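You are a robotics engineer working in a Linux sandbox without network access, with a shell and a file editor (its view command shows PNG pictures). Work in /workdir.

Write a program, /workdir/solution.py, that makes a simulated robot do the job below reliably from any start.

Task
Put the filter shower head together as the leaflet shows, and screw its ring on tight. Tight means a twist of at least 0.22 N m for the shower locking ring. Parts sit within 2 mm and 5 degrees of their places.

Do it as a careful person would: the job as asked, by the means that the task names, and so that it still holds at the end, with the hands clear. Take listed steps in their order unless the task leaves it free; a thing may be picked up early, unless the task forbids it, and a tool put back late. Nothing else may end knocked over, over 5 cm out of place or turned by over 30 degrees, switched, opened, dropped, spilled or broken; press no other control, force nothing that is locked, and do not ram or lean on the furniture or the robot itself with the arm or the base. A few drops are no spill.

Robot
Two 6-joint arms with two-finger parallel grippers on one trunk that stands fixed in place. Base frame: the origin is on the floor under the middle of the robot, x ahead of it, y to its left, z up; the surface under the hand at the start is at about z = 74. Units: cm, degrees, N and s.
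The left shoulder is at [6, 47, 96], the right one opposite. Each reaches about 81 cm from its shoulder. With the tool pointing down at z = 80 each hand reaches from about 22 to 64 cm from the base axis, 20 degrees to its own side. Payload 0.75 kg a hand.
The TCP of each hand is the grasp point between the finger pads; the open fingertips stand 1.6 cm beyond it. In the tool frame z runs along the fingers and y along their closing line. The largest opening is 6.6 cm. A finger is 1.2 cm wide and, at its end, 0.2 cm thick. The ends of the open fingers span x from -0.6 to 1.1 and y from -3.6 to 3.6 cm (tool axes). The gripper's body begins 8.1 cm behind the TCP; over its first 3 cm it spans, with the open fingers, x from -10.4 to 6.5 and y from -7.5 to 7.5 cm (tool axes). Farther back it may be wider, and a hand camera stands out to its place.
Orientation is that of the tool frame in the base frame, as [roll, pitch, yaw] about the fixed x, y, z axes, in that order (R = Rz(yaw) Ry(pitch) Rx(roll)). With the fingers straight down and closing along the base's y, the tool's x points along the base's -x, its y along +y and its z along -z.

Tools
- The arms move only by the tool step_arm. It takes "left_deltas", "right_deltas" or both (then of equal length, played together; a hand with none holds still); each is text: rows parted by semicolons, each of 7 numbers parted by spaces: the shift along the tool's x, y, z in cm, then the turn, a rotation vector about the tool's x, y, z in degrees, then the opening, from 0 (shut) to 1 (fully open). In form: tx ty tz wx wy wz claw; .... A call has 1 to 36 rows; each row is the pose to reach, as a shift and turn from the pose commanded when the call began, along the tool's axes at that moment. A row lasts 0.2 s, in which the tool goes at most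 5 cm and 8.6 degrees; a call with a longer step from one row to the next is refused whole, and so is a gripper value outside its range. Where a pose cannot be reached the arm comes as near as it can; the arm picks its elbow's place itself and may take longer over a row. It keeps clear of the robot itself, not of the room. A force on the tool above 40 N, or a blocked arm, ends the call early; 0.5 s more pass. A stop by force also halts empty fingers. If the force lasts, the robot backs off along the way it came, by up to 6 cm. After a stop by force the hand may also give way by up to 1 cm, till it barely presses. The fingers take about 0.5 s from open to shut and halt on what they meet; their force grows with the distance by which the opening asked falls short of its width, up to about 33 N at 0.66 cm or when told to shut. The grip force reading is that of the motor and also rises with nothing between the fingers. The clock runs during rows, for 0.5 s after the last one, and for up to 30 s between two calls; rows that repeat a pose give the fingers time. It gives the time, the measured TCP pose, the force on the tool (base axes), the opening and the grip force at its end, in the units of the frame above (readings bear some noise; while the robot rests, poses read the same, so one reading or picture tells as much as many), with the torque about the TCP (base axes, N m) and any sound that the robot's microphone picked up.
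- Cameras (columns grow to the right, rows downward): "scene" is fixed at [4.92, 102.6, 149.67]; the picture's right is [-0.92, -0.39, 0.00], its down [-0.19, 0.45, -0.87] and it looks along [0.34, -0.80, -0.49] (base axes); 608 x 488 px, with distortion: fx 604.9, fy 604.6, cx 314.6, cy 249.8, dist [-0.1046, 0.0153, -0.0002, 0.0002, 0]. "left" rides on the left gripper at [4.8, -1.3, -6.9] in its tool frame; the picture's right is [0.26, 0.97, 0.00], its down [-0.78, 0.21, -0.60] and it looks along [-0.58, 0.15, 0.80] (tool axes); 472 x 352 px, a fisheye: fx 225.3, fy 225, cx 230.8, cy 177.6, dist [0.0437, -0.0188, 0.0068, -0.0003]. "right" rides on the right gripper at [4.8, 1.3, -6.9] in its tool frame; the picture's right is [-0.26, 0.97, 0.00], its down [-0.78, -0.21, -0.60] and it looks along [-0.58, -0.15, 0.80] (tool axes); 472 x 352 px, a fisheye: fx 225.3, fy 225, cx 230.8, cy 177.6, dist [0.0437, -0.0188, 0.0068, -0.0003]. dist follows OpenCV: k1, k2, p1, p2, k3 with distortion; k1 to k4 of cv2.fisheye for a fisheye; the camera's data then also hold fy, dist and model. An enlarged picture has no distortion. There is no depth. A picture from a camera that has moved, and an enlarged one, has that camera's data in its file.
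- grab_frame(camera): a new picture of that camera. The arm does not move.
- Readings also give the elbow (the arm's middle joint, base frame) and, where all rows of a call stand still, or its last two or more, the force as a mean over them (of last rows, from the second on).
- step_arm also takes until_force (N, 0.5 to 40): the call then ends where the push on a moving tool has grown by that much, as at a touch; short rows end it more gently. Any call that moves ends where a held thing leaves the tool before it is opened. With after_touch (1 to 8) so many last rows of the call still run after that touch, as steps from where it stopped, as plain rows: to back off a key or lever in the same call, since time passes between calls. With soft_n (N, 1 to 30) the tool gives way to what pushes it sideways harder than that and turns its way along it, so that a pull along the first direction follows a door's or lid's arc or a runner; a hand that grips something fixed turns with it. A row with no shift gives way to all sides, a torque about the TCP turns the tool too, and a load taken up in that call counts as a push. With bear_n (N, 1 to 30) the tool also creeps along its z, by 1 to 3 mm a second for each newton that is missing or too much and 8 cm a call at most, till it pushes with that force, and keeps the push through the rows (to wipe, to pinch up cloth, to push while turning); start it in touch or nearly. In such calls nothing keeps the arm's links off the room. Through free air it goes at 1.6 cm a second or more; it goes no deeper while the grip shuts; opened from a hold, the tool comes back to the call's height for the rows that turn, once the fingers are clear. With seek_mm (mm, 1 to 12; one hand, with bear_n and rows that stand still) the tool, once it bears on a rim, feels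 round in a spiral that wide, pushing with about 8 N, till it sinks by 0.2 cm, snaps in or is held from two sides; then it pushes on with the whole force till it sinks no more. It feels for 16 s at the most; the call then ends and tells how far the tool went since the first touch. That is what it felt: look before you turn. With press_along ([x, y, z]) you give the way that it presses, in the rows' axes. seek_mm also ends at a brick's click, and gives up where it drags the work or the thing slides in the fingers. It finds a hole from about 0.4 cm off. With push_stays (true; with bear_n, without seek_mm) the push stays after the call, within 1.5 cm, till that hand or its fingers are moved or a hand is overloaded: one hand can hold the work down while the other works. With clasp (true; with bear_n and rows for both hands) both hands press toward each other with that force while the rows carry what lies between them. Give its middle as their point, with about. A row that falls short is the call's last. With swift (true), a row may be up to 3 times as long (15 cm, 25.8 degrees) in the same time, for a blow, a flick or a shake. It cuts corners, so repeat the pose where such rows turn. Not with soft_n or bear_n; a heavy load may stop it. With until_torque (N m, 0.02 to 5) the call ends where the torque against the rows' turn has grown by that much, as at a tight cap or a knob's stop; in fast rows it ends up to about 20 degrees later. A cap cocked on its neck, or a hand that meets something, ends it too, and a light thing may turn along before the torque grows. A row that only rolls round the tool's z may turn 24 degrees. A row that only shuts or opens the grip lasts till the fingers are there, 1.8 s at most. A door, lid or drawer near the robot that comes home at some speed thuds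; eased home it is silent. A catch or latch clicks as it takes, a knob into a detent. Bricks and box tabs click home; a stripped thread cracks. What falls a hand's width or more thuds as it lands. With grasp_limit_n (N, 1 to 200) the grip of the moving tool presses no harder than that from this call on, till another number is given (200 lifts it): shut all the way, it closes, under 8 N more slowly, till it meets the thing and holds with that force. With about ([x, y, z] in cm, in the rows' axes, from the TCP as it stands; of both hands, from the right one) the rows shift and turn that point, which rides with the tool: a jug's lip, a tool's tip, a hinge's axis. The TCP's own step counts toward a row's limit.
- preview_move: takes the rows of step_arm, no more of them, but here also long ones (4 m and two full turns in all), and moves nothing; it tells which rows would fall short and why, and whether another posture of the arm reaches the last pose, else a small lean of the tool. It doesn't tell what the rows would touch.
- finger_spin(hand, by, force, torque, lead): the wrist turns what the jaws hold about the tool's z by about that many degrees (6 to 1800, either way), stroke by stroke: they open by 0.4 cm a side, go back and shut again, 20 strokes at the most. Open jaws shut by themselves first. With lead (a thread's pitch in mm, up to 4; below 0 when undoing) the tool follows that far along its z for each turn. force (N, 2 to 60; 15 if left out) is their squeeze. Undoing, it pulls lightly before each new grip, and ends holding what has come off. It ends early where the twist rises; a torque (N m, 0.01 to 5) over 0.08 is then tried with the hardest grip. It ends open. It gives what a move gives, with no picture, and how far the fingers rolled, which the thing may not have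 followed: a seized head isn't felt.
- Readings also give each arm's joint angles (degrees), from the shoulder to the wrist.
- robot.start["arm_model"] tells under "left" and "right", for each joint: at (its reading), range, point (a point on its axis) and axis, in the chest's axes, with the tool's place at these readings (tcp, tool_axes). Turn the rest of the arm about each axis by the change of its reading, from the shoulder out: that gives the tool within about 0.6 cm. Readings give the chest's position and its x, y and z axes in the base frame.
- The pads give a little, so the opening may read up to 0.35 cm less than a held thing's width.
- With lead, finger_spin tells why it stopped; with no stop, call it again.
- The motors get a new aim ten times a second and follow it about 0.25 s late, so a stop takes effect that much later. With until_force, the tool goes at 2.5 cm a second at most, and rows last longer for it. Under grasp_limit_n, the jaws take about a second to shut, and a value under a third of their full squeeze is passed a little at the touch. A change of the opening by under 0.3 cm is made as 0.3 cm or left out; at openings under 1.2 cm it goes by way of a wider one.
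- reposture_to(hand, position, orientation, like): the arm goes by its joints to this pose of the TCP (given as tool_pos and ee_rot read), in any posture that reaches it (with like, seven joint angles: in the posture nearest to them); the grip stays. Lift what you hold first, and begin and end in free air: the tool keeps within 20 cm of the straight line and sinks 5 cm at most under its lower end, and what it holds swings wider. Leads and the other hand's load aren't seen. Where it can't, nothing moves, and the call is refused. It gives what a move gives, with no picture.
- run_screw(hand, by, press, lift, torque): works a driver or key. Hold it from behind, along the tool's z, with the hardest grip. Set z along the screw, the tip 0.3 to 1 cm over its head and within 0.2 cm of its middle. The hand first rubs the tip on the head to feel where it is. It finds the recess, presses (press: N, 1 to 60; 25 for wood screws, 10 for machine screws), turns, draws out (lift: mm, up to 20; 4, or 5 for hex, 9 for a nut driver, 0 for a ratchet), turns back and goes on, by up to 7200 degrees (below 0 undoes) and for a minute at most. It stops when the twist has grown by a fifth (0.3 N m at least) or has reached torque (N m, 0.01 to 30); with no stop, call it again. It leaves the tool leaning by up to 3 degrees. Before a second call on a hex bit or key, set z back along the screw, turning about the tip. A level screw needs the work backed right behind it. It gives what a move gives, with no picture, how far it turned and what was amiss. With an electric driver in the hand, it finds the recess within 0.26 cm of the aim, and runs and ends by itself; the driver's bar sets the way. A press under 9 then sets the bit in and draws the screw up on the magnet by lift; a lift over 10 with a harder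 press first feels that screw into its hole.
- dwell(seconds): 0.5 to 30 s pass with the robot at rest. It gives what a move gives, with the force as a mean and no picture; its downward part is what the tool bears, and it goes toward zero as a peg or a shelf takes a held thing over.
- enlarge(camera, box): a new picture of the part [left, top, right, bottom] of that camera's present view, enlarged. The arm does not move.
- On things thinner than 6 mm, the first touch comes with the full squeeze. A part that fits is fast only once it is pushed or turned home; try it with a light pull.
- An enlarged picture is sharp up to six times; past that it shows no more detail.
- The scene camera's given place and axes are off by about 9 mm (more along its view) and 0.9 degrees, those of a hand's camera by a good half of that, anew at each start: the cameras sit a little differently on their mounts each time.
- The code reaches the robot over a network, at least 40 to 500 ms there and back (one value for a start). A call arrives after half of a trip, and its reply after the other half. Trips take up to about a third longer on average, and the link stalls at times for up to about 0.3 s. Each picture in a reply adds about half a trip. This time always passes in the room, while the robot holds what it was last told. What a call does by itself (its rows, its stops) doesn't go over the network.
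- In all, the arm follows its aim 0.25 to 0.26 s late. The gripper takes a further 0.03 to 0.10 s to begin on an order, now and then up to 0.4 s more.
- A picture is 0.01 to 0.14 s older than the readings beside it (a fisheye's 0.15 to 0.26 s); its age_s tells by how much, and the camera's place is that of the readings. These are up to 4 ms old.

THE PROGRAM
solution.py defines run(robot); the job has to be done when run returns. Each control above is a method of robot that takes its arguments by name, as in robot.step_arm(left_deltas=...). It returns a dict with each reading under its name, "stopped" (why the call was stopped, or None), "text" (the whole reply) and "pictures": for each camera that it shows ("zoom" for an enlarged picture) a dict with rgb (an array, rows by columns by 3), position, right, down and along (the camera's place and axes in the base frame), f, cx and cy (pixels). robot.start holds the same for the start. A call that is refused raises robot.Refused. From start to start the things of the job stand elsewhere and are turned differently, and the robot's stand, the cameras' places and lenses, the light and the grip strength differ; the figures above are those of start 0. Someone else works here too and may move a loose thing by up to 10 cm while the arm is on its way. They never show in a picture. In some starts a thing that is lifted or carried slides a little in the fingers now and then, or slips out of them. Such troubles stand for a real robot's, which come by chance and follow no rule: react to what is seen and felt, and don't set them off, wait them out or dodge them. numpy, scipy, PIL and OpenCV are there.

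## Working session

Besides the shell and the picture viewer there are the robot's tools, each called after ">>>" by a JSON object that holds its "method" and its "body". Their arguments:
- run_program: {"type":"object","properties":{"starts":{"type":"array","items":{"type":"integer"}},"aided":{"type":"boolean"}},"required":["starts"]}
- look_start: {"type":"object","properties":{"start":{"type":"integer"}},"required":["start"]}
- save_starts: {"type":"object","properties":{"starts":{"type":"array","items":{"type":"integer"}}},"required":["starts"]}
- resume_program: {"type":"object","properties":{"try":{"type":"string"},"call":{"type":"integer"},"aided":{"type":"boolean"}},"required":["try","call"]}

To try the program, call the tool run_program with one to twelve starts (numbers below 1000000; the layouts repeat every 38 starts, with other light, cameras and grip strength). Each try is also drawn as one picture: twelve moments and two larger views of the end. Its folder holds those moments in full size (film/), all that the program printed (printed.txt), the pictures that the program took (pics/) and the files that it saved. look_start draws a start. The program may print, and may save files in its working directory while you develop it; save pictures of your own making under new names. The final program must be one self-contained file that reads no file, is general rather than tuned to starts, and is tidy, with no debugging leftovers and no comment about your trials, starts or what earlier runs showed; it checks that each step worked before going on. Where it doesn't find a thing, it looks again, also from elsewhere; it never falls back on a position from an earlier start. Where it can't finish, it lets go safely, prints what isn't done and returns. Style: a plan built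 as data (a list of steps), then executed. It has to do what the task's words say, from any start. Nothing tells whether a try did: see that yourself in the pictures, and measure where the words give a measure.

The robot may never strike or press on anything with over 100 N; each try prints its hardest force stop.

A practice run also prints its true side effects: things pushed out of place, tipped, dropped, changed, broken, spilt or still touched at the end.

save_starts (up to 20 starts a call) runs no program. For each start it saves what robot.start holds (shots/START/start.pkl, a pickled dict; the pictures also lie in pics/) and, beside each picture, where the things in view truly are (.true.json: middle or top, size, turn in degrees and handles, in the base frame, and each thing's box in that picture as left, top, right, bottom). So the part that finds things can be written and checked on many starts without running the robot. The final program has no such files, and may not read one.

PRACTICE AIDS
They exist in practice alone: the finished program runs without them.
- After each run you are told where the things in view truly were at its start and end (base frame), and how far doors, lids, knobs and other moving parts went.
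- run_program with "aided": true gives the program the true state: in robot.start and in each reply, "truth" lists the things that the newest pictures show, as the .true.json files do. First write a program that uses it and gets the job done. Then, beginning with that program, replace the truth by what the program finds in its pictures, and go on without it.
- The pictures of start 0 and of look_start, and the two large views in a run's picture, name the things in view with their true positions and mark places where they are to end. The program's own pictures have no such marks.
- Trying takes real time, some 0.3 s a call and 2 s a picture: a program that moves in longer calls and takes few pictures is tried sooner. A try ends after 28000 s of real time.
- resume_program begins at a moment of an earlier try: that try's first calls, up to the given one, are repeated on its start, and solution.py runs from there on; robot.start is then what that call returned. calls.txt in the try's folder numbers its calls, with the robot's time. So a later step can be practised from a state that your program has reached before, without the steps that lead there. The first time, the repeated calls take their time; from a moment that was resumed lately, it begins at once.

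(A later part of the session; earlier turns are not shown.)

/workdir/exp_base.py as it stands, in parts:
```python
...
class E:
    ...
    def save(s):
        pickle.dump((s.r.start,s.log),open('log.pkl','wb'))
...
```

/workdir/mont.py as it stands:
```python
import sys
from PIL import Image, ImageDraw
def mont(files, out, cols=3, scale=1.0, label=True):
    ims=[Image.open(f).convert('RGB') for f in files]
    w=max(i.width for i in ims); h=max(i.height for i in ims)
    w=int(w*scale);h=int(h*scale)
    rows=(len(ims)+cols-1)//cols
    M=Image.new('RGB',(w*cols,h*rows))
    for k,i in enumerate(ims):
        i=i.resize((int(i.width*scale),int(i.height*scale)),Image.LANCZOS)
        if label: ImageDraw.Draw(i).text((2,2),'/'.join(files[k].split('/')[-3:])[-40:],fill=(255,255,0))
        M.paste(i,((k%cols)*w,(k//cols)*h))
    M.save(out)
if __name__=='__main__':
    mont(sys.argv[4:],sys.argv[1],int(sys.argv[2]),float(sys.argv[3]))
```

>>> {"method": "run_program", "body": {"starts": [0,2,3,5,9,12,16,19], "aided": true}}

```text
start 0: the program ran to its end; ended at 30 s after 24 calls; force stops 0; side effects: none; picture: runs/005_start0/film.png
truly, at the start (base frame, cm): hand shower body middle [43.3, 13.3, 77.5], turned -63.0 degrees; mesh strainer middle [59.3, -11.5, 76.1], turned -22.0 degrees; bead filter middle [59.1, 15.2, 76.8], turned 38.0 degrees; shower seal middle [48.7, -16.4, 75.2], turned 2.0 degrees; spray plate middle [31.0, 2.7, 75.8], turned 147.0 degrees; shower locking ring middle [39.4, -1.2, 76.2], turned -88.0 degrees; green work board middle [45.7, 6.5, 74.6], turned -88.0 degrees
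truly, at the end (base frame, cm): hand shower body middle [43.3, 13.3, 77.5], turned -63.0 degrees; mesh strainer middle [59.3, -11.5, 76.1], turned -22.0 degrees; bead filter middle [59.1, 15.2, 76.8], turned 38.0 degrees; shower seal middle [48.7, -16.4, 75.2], turned 2.0 degrees; spray plate middle [31.0, 2.7, 75.8], turned 147.0 degrees; shower locking ring middle [39.4, -1.2, 76.2], turned -88.0 degrees; green work board middle [45.7, 6.5, 74.6], turned -88.0 degrees; shower head leaflet middle [74.9, 10.0, 87.3], turned -88.0 degrees; boat funnel middle [44.5, 68.5, 76.2], turned -90.0 degrees
go left err [-0.1   0.27  0.03] [ 0.1 -0.3  0.2] None [53.5, 4.6, 0.0, 82.4, -0.2, 92.9, 53.6] 2.0
go right err [ 0.16  0.17 -0.6 ] [-0.4  0.2  0.2] None [56.6, 12.7, 0.0, 72.7, 0.0, 95.1, 56.4] 2.0
go left err [-0.08 -0.3   0.16] [0.1 0.  0. ] None [32.0, 21.2, 0.0, 58.6, -0.1, 100.3, 32.0] 6.2
go right err [-0.5  -0.52  1.09] [ 0.8 -0.3 -0.3] None [35.3, 24.8, 0.0, 51.1, 0.6, 103.5, 35.7] 6.2
go right err [ 0.46  0.55 -0.42] [ 0.2  0.6 -0.1] None [26.8, -18.4, 0.0, 121.5, 0.5, 77.4, 26.8] 11.1
go left err [ 0.26 -0.15  0.46] [-0.2 -0.1 -0.1] None [30.9, 29.9, 0.0, 68.9, 0.1, 81.0, -0.2] 11.1
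go left err [-0.4   0.3  -0.62] [ 0.4  0.8 -0. ] None [30.8, 50.8, 0.0, 52.5, 0.1, 61.7, -0.2] 13.0
zoom left [151, 3, 320, 173] 2.11 times; it has an f, cx and cy of its own
go left err [ 0.18  0.17 -1.86] [ 1.4 -0.2 -0. ] None [60.6, 40.8, 0.0, 74.7, -0.9, 65.7, 0.3] 16.2
zoom left [136, 28, 313, 205] 2.18 times; it has an f, cx and cy of its own
go left err [-0.09 -0.28  1.8 ] [-1.5 -0.5 -0.2] None [44.8, 47.4, 0.0, 51.7, 0.7, 75.6, -0.3] 18.7
zoom left [167, 14, 311, 158] 2.54 times; it has an f, cx and cy of its own
go left err [ 0.36 -0.33 -0.27] [-0.1  0.4 -0.4] None [26.7, -18.9, 0.0, 121.6, 0.3, 77.6, 26.2] 22.4
go right err [ 0.   -0.47  0.39] [ 0.1 -0.3 -0.2] None [33.3, 32.5, 0.0, 64.7, -0.1, 82.6, -0.2] 22.4
go right err [-0.17  0.07 -0.09] [-0.4  0.4  0.2] None [33.8, 52.6, 0.0, 50.7, -0.1, 55.3, 0.0] 24.3
zoom right [131, 0, 302, 153] 2.09 times; it has an f, cx and cy of its own
go right err [ 0.15  0.17 -1.99] [-0.5  0.5 -0. ] None [35.7, 45.0, 0.0, 68.2, -0.1, 67.5, 0.1] 26.7
zoom right [139, 23, 319, 203] 2.11 times; it has an f, cx and cy of its own
go right err [-0.12 -0.12  2.1 ] [ 0.7 -1.3 -0. ] None [54.1, 48.7, 0.0, 50.9, -0.6, 79.1, 0.3] 29.4
zoom right [161, 25, 301, 165] 2.75 times; it has an f, cx and cy of its own
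122.4857828617096

start 2: the program ran to its end; ended at 21 s after 24 calls; force stops 0; side effects: none; picture: runs/005_start2/film.png
truly, at the start (base frame, cm): hand shower body middle [35.4, 5.7, 77.5], turned -89.0 degrees; mesh strainer middle [49.9, -2.5, 76.1], turned -82.0 degrees; bead filter middle [51.0, 7.8, 76.8], turned -169.0 degrees; shower seal middle [32.1, -20.7, 75.6], turned 95.0 degrees; spray plate middle [31.7, -29.0, 75.2], turned 19.0 degrees; shower locking ring middle [34.8, -12.3, 76.2], turned -89.0 degrees; green work board middle [41.2, -4.7, 74.6], turned -89.0 degrees; shower head leaflet middle [68.6, 1.8, 87.3], turned -90.0 degrees
truly, at the end (base frame, cm): hand shower body middle [35.4, 5.7, 77.5], turned -89.0 degrees; mesh strainer middle [49.9, -2.5, 76.1], turned -82.0 degrees; bead filter middle [51.0, 7.8, 76.8], turned -169.0 degrees; shower seal middle [32.1, -20.7, 75.6], turned 95.0 degrees; spray plate middle [31.7, -29.0, 75.2], turned 19.0 degrees; shower locking ring middle [34.8, -12.3, 76.2], turned -89.0 degrees; green work board middle [41.2, -4.7, 74.6], turned -89.0 degrees; shower head leaflet middle [68.6, 1.8, 87.3], turned -90.0 degrees; boat funnel middle [39.5, 58.5, 76.2], turned -90.0 degrees; boat funnel middle [39.5, 64.0, 76.2], turned -90.0 degrees; funnel crown middle [31.5, 66.1, 74.6], turned -90.0 degrees; upper deck middle [48.5, 65.0, 75.0], turned -90.0 degrees; funnel crown middle [31.5, 72.3, 74.6], turned -90.0 degrees; wheelhouse middle [39.5, 71.5, 75.2], turned -80.0 degrees
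go left err [ 0.1  -0.26 -0.65] [0.7 0.6 0.2] None [53.5, 6.3, 0.0, 81.5, 0.1, 93.1, 53.6] 1.2
go right err [ 0.14 -0.05 -1.2 ] [-1.5  0.9  0.1] None [56.5, 13.1, 0.0, 73.3, -0.1, 95.4, 56.4] 1.2
go left err [-0.21  0.26  0.94] [-1.3 -0.7  0.1] None [31.1, 19.4, 0.0, 59.9, 0.8, 99.5, 31.3] 4.0
go right err [-0.3  -0.17  1.47] [ 1.8 -1.  -0.3] None [35.4, 25.0, 0.0, 50.0, 0.9, 103.2, 35.9] 4.0
go right err [ 0.28  0.18 -0.19] [ 0.5  0.5 -0. ] None [26.1, -19.2, 0.0, 121.8, 0.7, 77.8, 25.8] 6.9
go left err [0.22 0.19 0.43] [-0.3 -0.2  0.1] None [40.7, 25.5, 0.0, 76.3, 0.1, 77.9, -0.4] 6.9
go left err [-0.29  0.13 -0.52] [ 0.8  0.9 -0.2] None [41.1, 50.8, 0.0, 51.5, 0.0, 69.0, -0.2] 8.5
zoom left [152, 14, 318, 180] 2.25 times; it has an f, cx and cy of its own
go left err [ 0.09 -0.34 -0.73] [-0.6 -0.3 -0.5] None [26.9, -19.7, 0.0, 123.3, 0.4, 76.0, 26.3] 11.4
go right err [-0.26 -0.29  0.09] [-0.5 -0.5 -0.2] None [45.6, 29.7, 0.0, 70.0, -0.7, 80.4, 0.5] 11.4
go right err [-0.14  0.17 -0.09] [-0.7  0.6  0.1] None [45.6, 54.2, 0.0, 46.1, -0.1, 64.6, 0.1] 13.1
zoom right [134, 0, 301, 161] 2.13 times; it has an f, cx and cy of its own
go right err [ 0.3  -0.01 -0.96] [0.1 0.1 0.3] None [44.8, 18.1, 0.0, 113.9, 0.3, 48.1, -1.0] 15.4
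zoom right [147, 22, 315, 190] 2.28 times; it has an f, cx and cy of its own
go right err [-0.05  0.11  0.09] [0.3 0.2 0.3] None [35.0, 8.7, 0.0, 127.0, 0.5, 44.3, -0.8] 16.8
zoom right [148, 27, 305, 183] 2.48 times; it has an f, cx and cy of its own
go right err [ 0.11 -0.35  0.81] [ 0.2 -0.8 -0.8] None [50.1, 26.7, 0.0, 93.7, -0.6, 59.0, 0.9] 18.7
zoom right [160, 26, 310, 177] 2.57 times; it has an f, cx and cy of its own
go right err [ 0.03  0.02 -0.14] [-0.  -0.2  0.2] None [56.9, 43.8, 0.0, 62.1, -0.2, 74.0, -0.1] 20.4
zoom right [150, 25, 309, 185] 2.43 times; it has an f, cx and cy of its own
102.10580086708069

start 3: the program ran to its end; ended at 20 s after 24 calls; force stops 0; side effects: none; picture: runs/005_start3/film.png
truly, at the start (base frame, cm): hand shower body middle [49.9, 7.2, 77.5], turned -66.0 degrees; mesh strainer middle [38.1, 2.2, 76.1], turned -134.0 degrees; bead filter middle [61.0, 4.9, 76.8], turned -172.0 degrees; shower seal middle [48.1, -14.0, 75.6], turned -4.0 degrees; spray plate middle [41.1, -17.7, 76.1], turned 176.0 degrees; shower locking ring middle [45.3, -7.1, 76.2], turned -91.0 degrees; green work board middle [51.9, 0.2, 74.6], turned -91.0 degrees
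truly, at the end (base frame, cm): hand shower body middle [49.9, 7.2, 77.5], turned -66.0 degrees; mesh strainer middle [38.1, 2.2, 76.1], turned -134.0 degrees; bead filter middle [61.0, 4.9, 76.8], turned -172.0 degrees; shower seal middle [48.1, -14.0, 75.6], turned -4.0 degrees; spray plate middle [41.1, -17.7, 76.1], turned 176.0 degrees; shower locking ring middle [45.3, -7.1, 76.2], turned -91.0 degrees; green work board middle [51.9, 0.2, 74.6], turned -91.0 degrees; shower head leaflet middle [79.9, 5.1, 87.3], turned -93.0 degrees; boat funnel middle [49.5, 63.5, 76.2], turned -90.0 degrees
go left err [ 0.07 -0.2  -0.54] [0.8 0.7 0.1] None [53.4, 6.2, 0.0, 81.3, 0.1, 93.5, 53.5] 1.2
go right err [ 0.05 -0.11 -1.38] [-1.4  0.7  0. ] None [56.6, 12.7, 0.0, 74.2, -0.1, 94.7, 56.6] 1.2
go left err [0.1  0.34 0.64] [-1.1 -0.4 -0.1] None [30.9, 20.1, 0.0, 59.4, 0.8, 99.7, 30.9] 3.7
go right err [-0.26  0.07  1.87] [ 1.5 -0.7 -0.1] None [35.5, 26.1, 0.0, 47.4, 0.9, 105.1, 35.8] 3.7
go right err [ 0.31  0.05 -0.71] [0.5 0.4 0.1] None [25.8, -19.1, 0.0, 122.7, 0.7, 76.6, 25.5] 6.7
go left err [ 0.22 -0.25  0.55] [-0.4 -0.6  0.6] None [54.4, 18.7, 0.0, 86.7, -0.2, 73.9, 0.6] 6.7
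go left err [-0.31  0.35 -0.74] [ 0.8  0.3 -0.3] None [54.5, 47.6, 0.0, 58.9, -0.2, 74.3, -0.2] 8.3
zoom left [147, 35, 309, 198] 2.44 times; it has an f, cx and cy of its own
go left err [-0.42 -0.01 -0.23] [-0.1  0.6 -0.4] None [37.5, 54.6, 0.0, 51.2, 0.7, 36.7, -0.6] 10.6
zoom left [164, 0, 349, 137] 1.89 times; it has an f, cx and cy of its own
go left err [-0.61  0.38 -2.67] [1.7 1.4 0.2] None [45.1, 54.6, 0.0, 50.4, -0.6, 49.3, 0.7] 12.1
zoom left [141, 0, 339, 193] 1.77 times; it has an f, cx and cy of its own
go left err [ 0.58 -0.64  0.77] [-2.  -1.8 -0.3] None [26.4, -20.6, 0.0, 121.1, 1.1, 77.0, 25.8] 15.3
go right err [-0.02 -0.22  0.26] [-0.1 -0.5 -0.7] None [38.1, 15.9, 0.0, 91.5, -0.4, 72.4, 0.7] 15.3
go right err [-0.29  0.23  0.36] [-0.1 -0.1  0.5] None [38.5, 43.7, 0.0, 65.1, -0.1, 71.3, -0.1] 16.9
zoom right [149, 29, 303, 182] 2.55 times; it has an f, cx and cy of its own
go right err [ 0.12 -0.17 -1.26] [-1.1  1.4 -0.2] None [39.6, 31.5, 0.0, 90.0, 0.1, 60.4, -0.2] 18.4
zoom right [150, 29, 319, 198] 2.30 times; it has an f, cx and cy of its own
go right err [-0.05 -0.1   1.38] [ 0.9 -1.3  0.3] None [45.5, 47.3, 0.0, 55.1, -0.3, 76.1, -0.1] 20.0
zoom right [158, 24, 304, 170] 2.64 times; it has an f, cx and cy of its own
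94.36827516555786

start 5: the program ran to its end; ended at 28 s after 24 calls; force stops 0; side effects: none; picture: runs/005_start5/film.png
truly, at the start (base frame, cm): hand shower body middle [35.7, 18.5, 77.5], turned -84.0 degrees; mesh strainer middle [51.3, 7.7, 76.1], turned -174.0 degrees; bead filter middle [49.4, 22.0, 76.8], turned 169.0 degrees; shower seal middle [29.0, -21.2, 74.4], turned -73.0 degrees; spray plate middle [35.4, -8.5, 76.1], turned 166.0 degrees; shower locking ring middle [45.2, -2.9, 76.2], turned -79.0 degrees; green work board middle [39.8, 7.5, 74.6], turned -86.0 degrees; shower head leaflet middle [69.0, 5.2, 87.3], turned -94.0 degrees; boat funnel middle [39.5, 68.5, 76.2], turned -90.0 degrees
truly, at the end (base frame, cm): hand shower body middle [35.7, 18.5, 77.5], turned -84.0 degrees; mesh strainer middle [51.3, 7.7, 76.1], turned -174.0 degrees; bead filter middle [49.4, 22.0, 76.8], turned 169.0 degrees; shower seal middle [29.0, -21.2, 74.4], turned -73.0 degrees; spray plate middle [35.4, -8.5, 76.1], turned 166.0 degrees; shower locking ring middle [45.2, -2.9, 76.2], turned -79.0 degrees; green work board middle [39.8, 7.5, 74.6], turned -86.0 degrees; shower head leaflet middle [69.0, 5.2, 87.3], turned -94.0 degrees; boat funnel middle [39.5, 68.5, 76.2], turned -90.0 degrees
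go left err [-0.19  0.37 -0.11] [ 0.1 -0.3  0.1] None [53.4, 4.4, 0.0, 82.9, -0.2, 92.7, 53.4] 2.1
go right err [ 0.26  0.15 -0.57] [-0.1  0.1  0.2] None [56.5, 12.5, 0.0, 72.9, 0.0, 94.7, 56.2] 2.1
go left err [ 0.07 -0.33  0.51] [ 0.1 -0.3  0.1] None [32.0, 21.5, 0.0, 57.4, -0.2, 100.9, 32.0] 6.4
go right err [-0.44 -0.45  0.91] [ 0.7 -0.3 -0.4] None [35.4, 24.8, 0.0, 51.4, 0.4, 103.1, 35.8] 6.4
go right err [ 0.12  0.2  -0.37] [0.1 0.8 0.2] None [26.5, -19.1, 0.0, 122.0, 0.5, 77.8, 26.1] 11.0
go left err [0.13 0.24 0.18] [0.1 0.1 0.4] None [40.6, 26.2, 0.0, 75.6, 0.0, 78.4, 0.1] 11.0
go left err [-0.07 -0.36 -0.24] [ 0.4  0.6 -0.4] None [41.2, 52.8, 0.0, 48.4, 0.1, 69.6, -0.2] 12.9
zoom left [159, 4, 323, 169] 2.15 times; it has an f, cx and cy of its own
go left err [-0.43 -0.28 -2.16] [ 0.4  1.3 -0.3] None [30.3, 38.5, 0.0, 77.5, 0.3, 65.3, 0.0] 15.4
zoom left [147, 33, 326, 212] 2.17 times; it has an f, cx and cy of its own
go left err [ 0.31  0.35 -0.02] [ 0.4 -0.7  0.1] None [49.6, 30.3, 0.0, 86.3, -1.0, 63.2, 0.3] 17.9
zoom left [143, 23, 301, 182] 2.41 times; it has an f, cx and cy of its own
go left err [-0.09  0.22  0.52] [-1.2 -0.9 -0.5] None [25.6, -21.6, 0.0, 122.3, 0.7, 78.0, 24.9] 21.0
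go right err [ 0.43 -0.12  0.72] [ 0.3 -1.2 -0.7] None [47.9, -11.3, 0.0, 124.7, -0.7, 65.7, 0.6] 21.0
go right err [-0.54 -0.39 -0.3 ] [-0.7  0.4  0.3] None [48.6, 14.4, 0.0, 121.3, -0.3, 45.1, 0.2] 22.9
zoom right [153, 38, 310, 196] 2.54 times; it has an f, cx and cy of its own
go right err [-0.32  0.39  0.1 ] [ 0.2 -0.1  0.4] None [53.2, 33.9, 0.0, 82.7, 0.0, 63.2, 0.2] 25.4
zoom right [145, 26, 301, 182] 2.48 times; it has an f, cx and cy of its own
go right err [-0.04 -0.02 -0.29] [-0.   0.1  0.1] None [48.3, 52.6, 0.0, 48.3, 0.1, 73.2, -0.2] 27.7
zoom right [146, 15, 308, 178] 2.30 times; it has an f, cx and cy of its own
117.10496139526367

start 9: the program ran to its end; ended at 23 s after 24 calls; force stops 0; side effects: none; picture: runs/005_start9/film.png
truly, at the start (base frame, cm): hand shower body middle [40.7, 14.0, 77.5], turned 5.0 degrees; mesh strainer middle [37.1, -10.3, 75.8], turned -33.0 degrees; bead filter middle [52.3, 28.2, 76.8], turned -174.0 degrees; shower seal middle [56.8, 14.8, 75.6], turned -12.0 degrees; spray plate middle [50.7, -7.6, 76.1], turned -92.0 degrees; shower locking ring middle [43.7, 3.4, 76.2], turned 2.0 degrees; green work board middle [43.8, 12.3, 74.6], turned -91.0 degrees; shower head leaflet middle [75.2, 18.7, 87.3], turned -84.0 degrees
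truly, at the end (base frame, cm): hand shower body middle [40.7, 14.0, 77.5], turned 5.0 degrees; mesh strainer middle [37.1, -10.3, 75.8], turned -33.0 degrees; bead filter middle [45.6, 29.6, 76.8], turned -173.0 degrees; shower seal middle [56.8, 14.8, 75.6], turned -12.0 degrees; spray plate middle [50.7, -7.6, 76.1], turned -92.0 degrees; shower locking ring middle [43.7, 3.4, 76.2], turned 2.0 degrees; green work board middle [43.8, 12.3, 74.6], turned -91.0 degrees; shower head leaflet middle [75.2, 18.7, 87.3], turned -84.0 degrees
go left err [-0.12  0.28  0.07] [-0.  -0.3 -0.1] None [53.5, 4.5, 0.0, 82.5, -0.2, 92.9, 53.4] 1.9
go right err [ 0.22  0.06 -0.71] [-0.5  0.5  0.2] None [56.4, 12.7, 0.0, 73.0, 0.2, 95.1, 56.2] 1.9
go left err [ 0.12 -0.11  0.28] [ 0.1 -0.1  0. ] None [31.7, 21.2, 0.0, 58.3, -0.1, 100.4, 31.6] 4.9
go right err [-0.37 -0.25  1.28] [ 0.9 -0.7 -0.3] None [35.5, 25.3, 0.0, 49.9, 0.4, 103.8, 35.9] 4.9
go right err [ 0.08  0.42 -0.47] [ 0.1  0.5 -0.2] None [27.1, -19.2, 0.0, 122.3, 0.4, 77.3, 27.1] 8.2
go left err [-0.11 -0.15 -1.12] [0.4 1.5 0.1] None [22.3, 13.0, 0.0, 98.6, 0.2, 70.0, 0.1] 8.2
go left err [-0.19 -0.07  1.1 ] [-0.5 -0.8  0.1] None [22.2, 34.3, 0.0, 78.2, 0.2, 66.6, 0.1] 9.8
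zoom left [159, 27, 307, 174] 2.65 times; it has an f, cx and cy of its own
go left err [0.19 0.21 0.01] [ 0.2 -0.1  0.2] None [32.2, 52.4, 0.0, 49.8, -0.2, 67.8, 0.0] 11.8
zoom left [150, 3, 313, 166] 2.20 times; it has an f, cx and cy of its own
go left err [-0.21  0.21 -2.16] [ 1.4  0.5 -0.2] None [49.3, 52.5, 0.0, 52.1, -0.5, 72.9, 0.1] 13.8
zoom left [139, 26, 321, 207] 2.10 times; it has an f, cx and cy of its own
go left err [ 0.16 -0.43 -0.04] [-0.3  0.4 -0.1] None [37.5, 43.1, 0.0, 63.2, 0.5, 73.8, -0.2] 15.7
zoom left [157, 21, 316, 180] 2.40 times; it has an f, cx and cy of its own
go left err [0.15 0.44 0.68] [-1.2 -1.1 -0.4] None [25.0, -21.6, 0.0, 122.0, 0.6, 78.1, 24.4] 18.6
go right err [-0.22 -0.45  0.46] [-0.3 -0.4 -0.1] None [49.8, 7.7, 0.0, 102.8, -0.5, 69.6, 0.3] 18.6
go right err [-0.11  0.03  0.  ] [ 0.  -0.1  0.7] None [49.9, 33.4, 0.0, 84.4, -0.1, 62.1, -0.5] 20.3
zoom right [151, 28, 308, 185] 2.49 times; it has an f, cx and cy of its own
go right err [ 0.29  0.21 -0.06] [0.1 0.2 0.1] None [41.3, 53.5, 0.0, 46.5, 0.3, 72.2, -0.3] 22.3
zoom right [144, 5, 307, 168] 2.20 times; it has an f, cx and cy of its own
105.60330581665039

start 12: the program ran to its end; ended at 20 s after 24 calls; force stops 0; side effects: none; picture: runs/005_start12/film.png
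truly, at the start (base frame, cm): hand shower body middle [41.4, 6.9, 77.5], turned 3.0 degrees; mesh strainer middle [38.1, -14.4, 76.1], turned 9.0 degrees; bead filter middle [50.1, 23.6, 76.8], turned 58.0 degrees; shower seal middle [50.4, -2.0, 75.6], turned -9.0 degrees; spray plate middle [41.4, -21.3, 75.5], turned -62.0 degrees; shower locking ring middle [33.6, -5.6, 76.2], turned -86.0 degrees; green work board middle [39.6, 2.4, 74.6], turned -86.0 degrees; shower head leaflet middle [70.1, 6.8, 87.3], turned -100.0 degrees
truly, at the end (base frame, cm): hand shower body middle [41.4, 6.9, 77.5], turned 3.0 degrees; mesh strainer middle [38.1, -14.4, 76.1], turned 9.0 degrees; bead filter middle [50.1, 23.6, 76.8], turned 58.0 degrees; shower seal middle [50.4, -2.0, 75.6], turned -9.0 degrees; spray plate middle [41.4, -21.3, 75.5], turned -62.0 degrees; shower locking ring middle [33.6, -5.6, 76.2], turned -86.0 degrees; green work board middle [39.6, 2.4, 74.6], turned -86.0 degrees; boat funnel middle [39.5, 63.5, 76.2], turned -90.0 degrees; shower head leaflet middle [70.1, 6.8, 87.3], turned -100.0 degrees; boat funnel middle [39.5, 69.0, 76.2], turned -90.0 degrees; funnel crown middle [31.5, 71.1, 74.6], turned -90.0 degrees
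go left err [ 0.22 -0.17 -0.62] [ 0.5  0.3 -0. ] None [53.3, 6.1, 0.0, 81.7, 0.0, 92.8, 53.3] 1.2
go right err [-0.1   0.08 -1.26] [-1.7  0.9 -0.2] None [56.9, 13.1, 0.0, 73.4, -0.1, 95.4, 57.0] 1.2
go left err [-0.74  0.25  0.78] [-0.5 -0.4 -0. ] None [31.7, 18.8, 0.0, 61.1, 0.3, 99.5, 31.7] 3.7
go right err [-0.15 -0.16  1.54] [ 2.1 -1.   0. ] None [35.1, 25.1, 0.0, 49.7, 1.2, 103.1, 35.3] 3.7
go right err [ 0.3   0.25 -0.05] [-0.   0.5  0.2] None [26.6, -19.1, 0.0, 121.3, 0.2, 78.2, 26.3] 6.5
go left err [ 0.33 -0.34 -0.87] [ 0.3  1.6 -0. ] None [27.9, 13.7, 0.0, 97.1, 0.6, 70.8, -0.4] 6.5
go left err [-0.03  0.13  1.14] [-0.8 -1.1 -0.2] None [27.7, 34.1, 0.0, 78.7, 0.2, 66.0, -0.5] 7.9
zoom left [155, 25, 303, 173] 2.61 times; it has an f, cx and cy of its own
go left err [ 0.57  0.15 -0.13] [ 0.1 -0.3  0.6] None [42.3, 51.1, 0.0, 48.5, -0.3, 74.3, 0.2] 9.8
zoom left [144, 7, 307, 170] 2.22 times; it has an f, cx and cy of its own
go left err [ 0.38 -0.2  -0.2 ] [ 0.  -0.  -1.1] None [26.6, -19.2, 0.0, 121.7, 0.0, 77.5, 25.5] 12.6
go right err [-0.19 -0.57  0.29] [-0.2 -0.4 -0.2] None [45.2, 4.4, 0.0, 107.5, -0.5, 68.0, 0.2] 12.6
go right err [-0.08  0.1   0.25] [-0.2  0.1  0.4] None [45.6, 29.2, 0.0, 90.7, -0.1, 60.3, -0.1] 14.3
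zoom right [151, 26, 307, 181] 2.49 times; it has an f, cx and cy of its own
go right err [ 0.1   0.03 -0.04] [0.1 0.1 0. ] None [45.3, 54.1, 0.0, 47.9, 0.2, 60.1, -0.2] 16.1
zoom right [136, 0, 305, 154] 2.12 times; it has an f, cx and cy of its own
go right err [ 0.09  0.26 -1.45] [-0.2  0.7 -0.2] None [36.1, 29.0, 0.0, 96.4, 0.2, 55.4, 0.1] 18.1
zoom right [140, 23, 314, 196] 2.19 times; it has an f, cx and cy of its own
go right err [-0.15 -0.1   1.11] [ 0.6 -1.2 -0.3] None [56.7, 34.2, 0.0, 79.8, -0.8, 64.8, 1.0] 20.0
zoom right [157, 25, 305, 173] 2.62 times; it has an f, cx and cy of its own
101.93169975280762

start 16: the program ran to its end; ended at 21 s after 24 calls; force stops 0; side effects: none; picture: runs/005_start16/film.png
truly, at the start (base frame, cm): hand shower body middle [43.2, 7.7, 77.5], turned -65.0 degrees; mesh strainer middle [57.8, -19.3, 76.1], turned -145.0 degrees; bead filter middle [56.3, 20.6, 76.8], turned 64.0 degrees; shower seal middle [55.7, -9.1, 75.6], turned -178.0 degrees; spray plate middle [39.6, -22.3, 75.6], turned 107.0 degrees; shower locking ring middle [39.0, -6.7, 76.2], turned -90.0 degrees; green work board middle [45.5, 0.8, 74.6], turned -90.0 degrees; shower head leaflet middle [75.2, 5.1, 87.3], turned -87.0 degrees
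truly, at the end (base frame, cm): hand shower body middle [43.2, 7.7, 77.5], turned -65.0 degrees; mesh strainer middle [57.8, -19.3, 76.1], turned -145.0 degrees; bead filter middle [56.3, 20.6, 76.8], turned 64.0 degrees; shower seal middle [55.7, -9.1, 75.6], turned -178.0 degrees; spray plate middle [39.6, -22.3, 75.6], turned 107.0 degrees; shower locking ring middle [39.0, -6.7, 76.2], turned -90.0 degrees; green work board middle [45.5, 0.8, 74.6], turned -90.0 degrees; shower head leaflet middle [75.2, 5.1, 87.3], turned -87.0 degrees; boat funnel middle [44.5, 63.5, 76.2], turned -90.0 degrees; boat funnel middle [44.5, 69.0, 76.2], turned -90.0 degrees; funnel crown middle [36.5, 71.1, 74.6], turned -90.0 degrees
go left err [ 0.07 -0.01  0.48] [-0.4 -0.4  0.1] None [53.4, 5.0, 0.0, 81.1, 0.0, 93.4, 53.4] 1.6
go right err [ 0.16  0.14 -0.96] [-1.4  0.6  0. ] None [56.7, 13.3, 0.0, 72.5, -0.2, 95.7, 56.6] 1.6
go left err [-0.18 -0.18 -0.48] [ 0.3  0.3 -0.2] None [31.9, 20.8, 0.0, 60.4, 0.0, 99.2, 31.7] 4.1
go right err [-0.39 -0.16  1.44] [ 1.8 -1.1  0.1] None [35.4, 24.6, 0.0, 50.8, 0.9, 102.7, 35.5] 4.1
go right err [ 0.28  0.21 -0.14] [ 0.2  1.  -0. ] None [26.2, -18.9, 0.0, 121.4, 0.7, 78.3, 26.0] 7.0
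go left err [ 0.13 -0.07  0.51] [-0.5 -0.2  0.2] None [27.5, 21.1, 0.0, 83.0, 0.4, 75.4, -0.2] 7.0
go left err [-0.07  0.27 -0.58] [0.2 0.6 0.1] None [27.4, 52.1, 0.0, 48.4, 0.1, 80.0, -0.2] 8.7
zoom left [145, 28, 307, 191] 2.40 times; it has an f, cx and cy of its own
go left err [-0.24  0.38 -0.81] [ 1.4  0.3 -0. ] None [49.0, 51.4, 0.0, 50.0, -0.7, 66.0, 0.2] 10.7
zoom left [147, 6, 317, 177] 2.13 times; it has an f, cx and cy of its own
go left err [ 0.21 -0.19 -0.39] [-1.1 -0.7 -0.4] None [26.1, -20.2, 0.0, 123.0, 0.8, 76.2, 25.4] 13.8
go right err [-0.31 -0.44  0.4 ] [-0.  -0.6 -0.1] None [28.0, 22.9, 0.0, 80.5, -0.3, 76.2, 0.1] 13.8
go right err [0.16 0.16 0.06] [-0.2 -0.1 -0.2] None [28.3, 52.4, 0.0, 48.3, -0.2, 73.4, 0.3] 15.4
zoom right [145, 10, 306, 170] 2.29 times; it has an f, cx and cy of its own
go right err [-0.08 -0.08 -0.08] [-0.3  0.4 -0. ] None [37.3, 53.8, 0.0, 48.1, 0.0, 62.7, -0.1] 17.1
zoom right [139, 0, 306, 161] 2.15 times; it has an f, cx and cy of its own
go right err [ 0.06 -0.04 -1.28] [-0.5  0.7  0.3] None [36.2, 25.4, 0.0, 102.1, 0.0, 53.5, -0.5] 19.2
zoom right [146, 26, 317, 197] 2.25 times; it has an f, cx and cy of its own
go right err [ 0.22 -0.26  1.47] [ 0.7 -1.2 -0.3] None [50.5, 38.5, 0.0, 71.2, -0.6, 69.1, 0.3] 21.0
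zoom right [163, 22, 308, 168] 2.61 times; it has an f, cx and cy of its own
97.87888479232788

start 19: the program ran to its end; ended at 24 s after 24 calls; force stops 0; side effects: none; picture: runs/005_start19/film.png
truly, at the start (base frame, cm): hand shower body middle [42.4, 7.4, 77.5], turned -62.0 degrees; mesh strainer middle [38.3, -22.7, 75.8], turned 14.0 degrees; bead filter middle [55.4, 14.2, 76.8], turned 17.0 degrees; shower seal middle [31.4, -13.4, 75.4], turned -41.0 degrees; spray plate middle [54.0, -13.8, 76.1], turned -144.0 degrees; shower locking ring middle [40.2, -8.5, 76.2], turned 177.0 degrees; green work board middle [45.0, 0.7, 74.6], turned -87.0 degrees
truly, at the end (base frame, cm): hand shower body middle [47.8, 1.1, 77.5], turned -61.0 degrees; mesh strainer middle [38.3, -22.7, 75.8], turned 13.0 degrees; bead filter middle [55.4, 14.2, 76.8], turned 17.0 degrees; shower seal middle [31.4, -13.4, 75.4], turned -41.0 degrees; spray plate middle [54.0, -13.8, 76.1], turned -144.0 degrees; shower locking ring middle [40.2, -8.5, 76.2], turned 177.0 degrees; green work board middle [45.0, 0.7, 74.6], turned -87.0 degrees; shower head leaflet middle [74.6, 5.4, 87.3], turned -83.0 degrees; boat funnel middle [44.5, 63.5, 76.2], turned -90.0 degrees; boat funnel middle [44.5, 69.0, 76.2], turned -90.0 degrees; funnel crown middle [36.5, 71.1, 74.6], turned -90.0 degrees
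go left err [ 0.26 -0.15 -0.67] [ 0.9  0.6 -0.2] None [53.2, 6.5, 0.0, 81.3, 0.0, 93.3, 53.0] 1.3
go right err [ 0.38  0.27 -0.91] [-0.7  0.6  0. ] None [56.4, 13.3, 0.0, 72.4, 0.1, 95.2, 56.4] 1.3
go left err [-0.63  0.26  0.91] [-1.4 -0.9  0.1] None [31.4, 18.3, 0.0, 61.7, 0.7, 98.6, 31.6] 4.5
go right err [-0.49 -0.5   1.43] [ 0.9 -0.7  0. ] None [35.4, 24.7, 0.0, 50.6, 0.4, 103.7, 35.4] 4.5
go right err [ 0.1  0.4 -0.7] [ 0.1  0.8 -0.3] None [26.9, -18.8, 0.0, 122.4, 0.5, 77.1, 27.0] 8.3
go left err [0.44 0.03 0.41] [-0.3  0.2  0.3] None [33.1, 25.8, 0.0, 75.9, 0.3, 78.3, -0.3] 8.3
go left err [ 0.07  0.03 -0.5 ] [ 0.4  0.3 -0.1] None [33.6, 51.9, 0.0, 49.1, -0.2, 71.6, -0.1] 10.1
zoom left [149, 10, 316, 176] 2.22 times; it has an f, cx and cy of its own
go left err [-0.52  0.54 -2.36] [ 2.2  1.5 -0.1] None [49.3, 52.0, 0.0, 51.5, -0.3, 65.1, 0.1] 12.2
zoom left [139, 19, 324, 204] 2.03 times; it has an f, cx and cy of its own
go left err [ 0.16 -0.12  0.22] [-2.1 -1.3 -0.3] None [25.6, -21.2, 0.0, 122.7, 1.4, 76.6, 24.9] 15.5
go right err [-0.17 -0.38  0.6 ] [ 0.2 -0.8 -0.2] None [36.8, -3.6, 0.0, 116.6, -0.3, 66.2, 0.0] 15.5
go right err [-0.26  0.13  0.21] [-0.2  0.2  0.4] None [37.3, 21.0, 0.0, 105.6, 0.0, 53.8, -0.1] 17.2
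zoom right [150, 29, 305, 184] 2.53 times; it has an f, cx and cy of its own
go right err [ 0.44 -0.1  -0.2 ] [ 0.2 -0.5 -0.3] None [52.5, 24.5, 0.0, 101.4, -0.3, 53.6, 0.0] 19.2
zoom right [156, 20, 317, 181] 2.36 times; it has an f, cx and cy of its own
go right err [-0.14  0.2  -0.14] [-0.3  0.5  0.6] None [34.9, 51.4, 0.0, 50.7, 0.1, 72.6, -0.5] 21.6
zoom right [143, 16, 305, 177] 2.32 times; it has an f, cx and cy of its own
go right err [ 0.2  -0.16 -2.06] [-1.4  1.  -0.5] None [48.2, 42.4, 0.0, 71.3, -0.2, 68.1, 0.3] 23.7
zoom right [146, 27, 326, 207] 2.13 times; it has an f, cx and cy of its own
117.93395590782166
```

```bash
cd /workdir; ls runs; P=runs/004_start7/pics; python3 mont.py /tmp/m1.png 3 1 $P/00[3-9]_zoom.png $P/010_zoom.png runs/004_start10/pics/009_zoom.png runs/004_start10/pics/010_zoom.png  runs/004_start10/pics/006_zoom.png
```

```text
002_start0
003_start2
004_start10
004_start7
004_start8
005_start0
005_start12
005_start16
005_start19
005_start2
005_start3
005_start5
005_start9
```

```bash
cd /workdir; cat > data.py <<'EOF'
import pickle, glob, numpy as np
from PIL import Image, ImageDraw
def load(d): return pickle.load(open(d+'/log.pkl','rb'))
def sheet(ims,out,cols,scale=1.0,labels=None):
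    ims=[Image.fromarray(i) for i in ims]
    w=int(max(i.width for i in ims)*scale); h=int(max(i.height for i in ims)*scale)
    M=Image.new('RGB',(w*cols,h*((len(ims)+cols-1)//cols)))
    for k,i in enumerate(ims):
        i=i.resize((int(i.width*scale),int(i.height*scale)),Image.LANCZOS)
        if labels: ImageDraw.Draw(i).text((2,2),str(labels[k]),fill=(255,0,255))
        M.paste(i,((k%cols)*w,(k//cols)*h))
    M.save(out)
EOF
python3 - <<'EOF'
from data import *
A=[];C={}
for s in [0,2,3,5,9,12,16,19]:
    st,log=load(f'runs/005_start{s}')
    for n,k,r in log:
        if n=='enlarge':
            if 'what' in k: C.setdefault(k['what'],[]).append(r['pictures']['zoom']['rgb'])
            elif s in (2,16): A.append(r['pictures']['zoom']['rgb'])
sheet(A,'/tmp/m2.png',4,0.9)
sheet(sum(C.values(),[]),'/tmp/m3.png',8,0.5)
EOF
```

```text
(no output)
```

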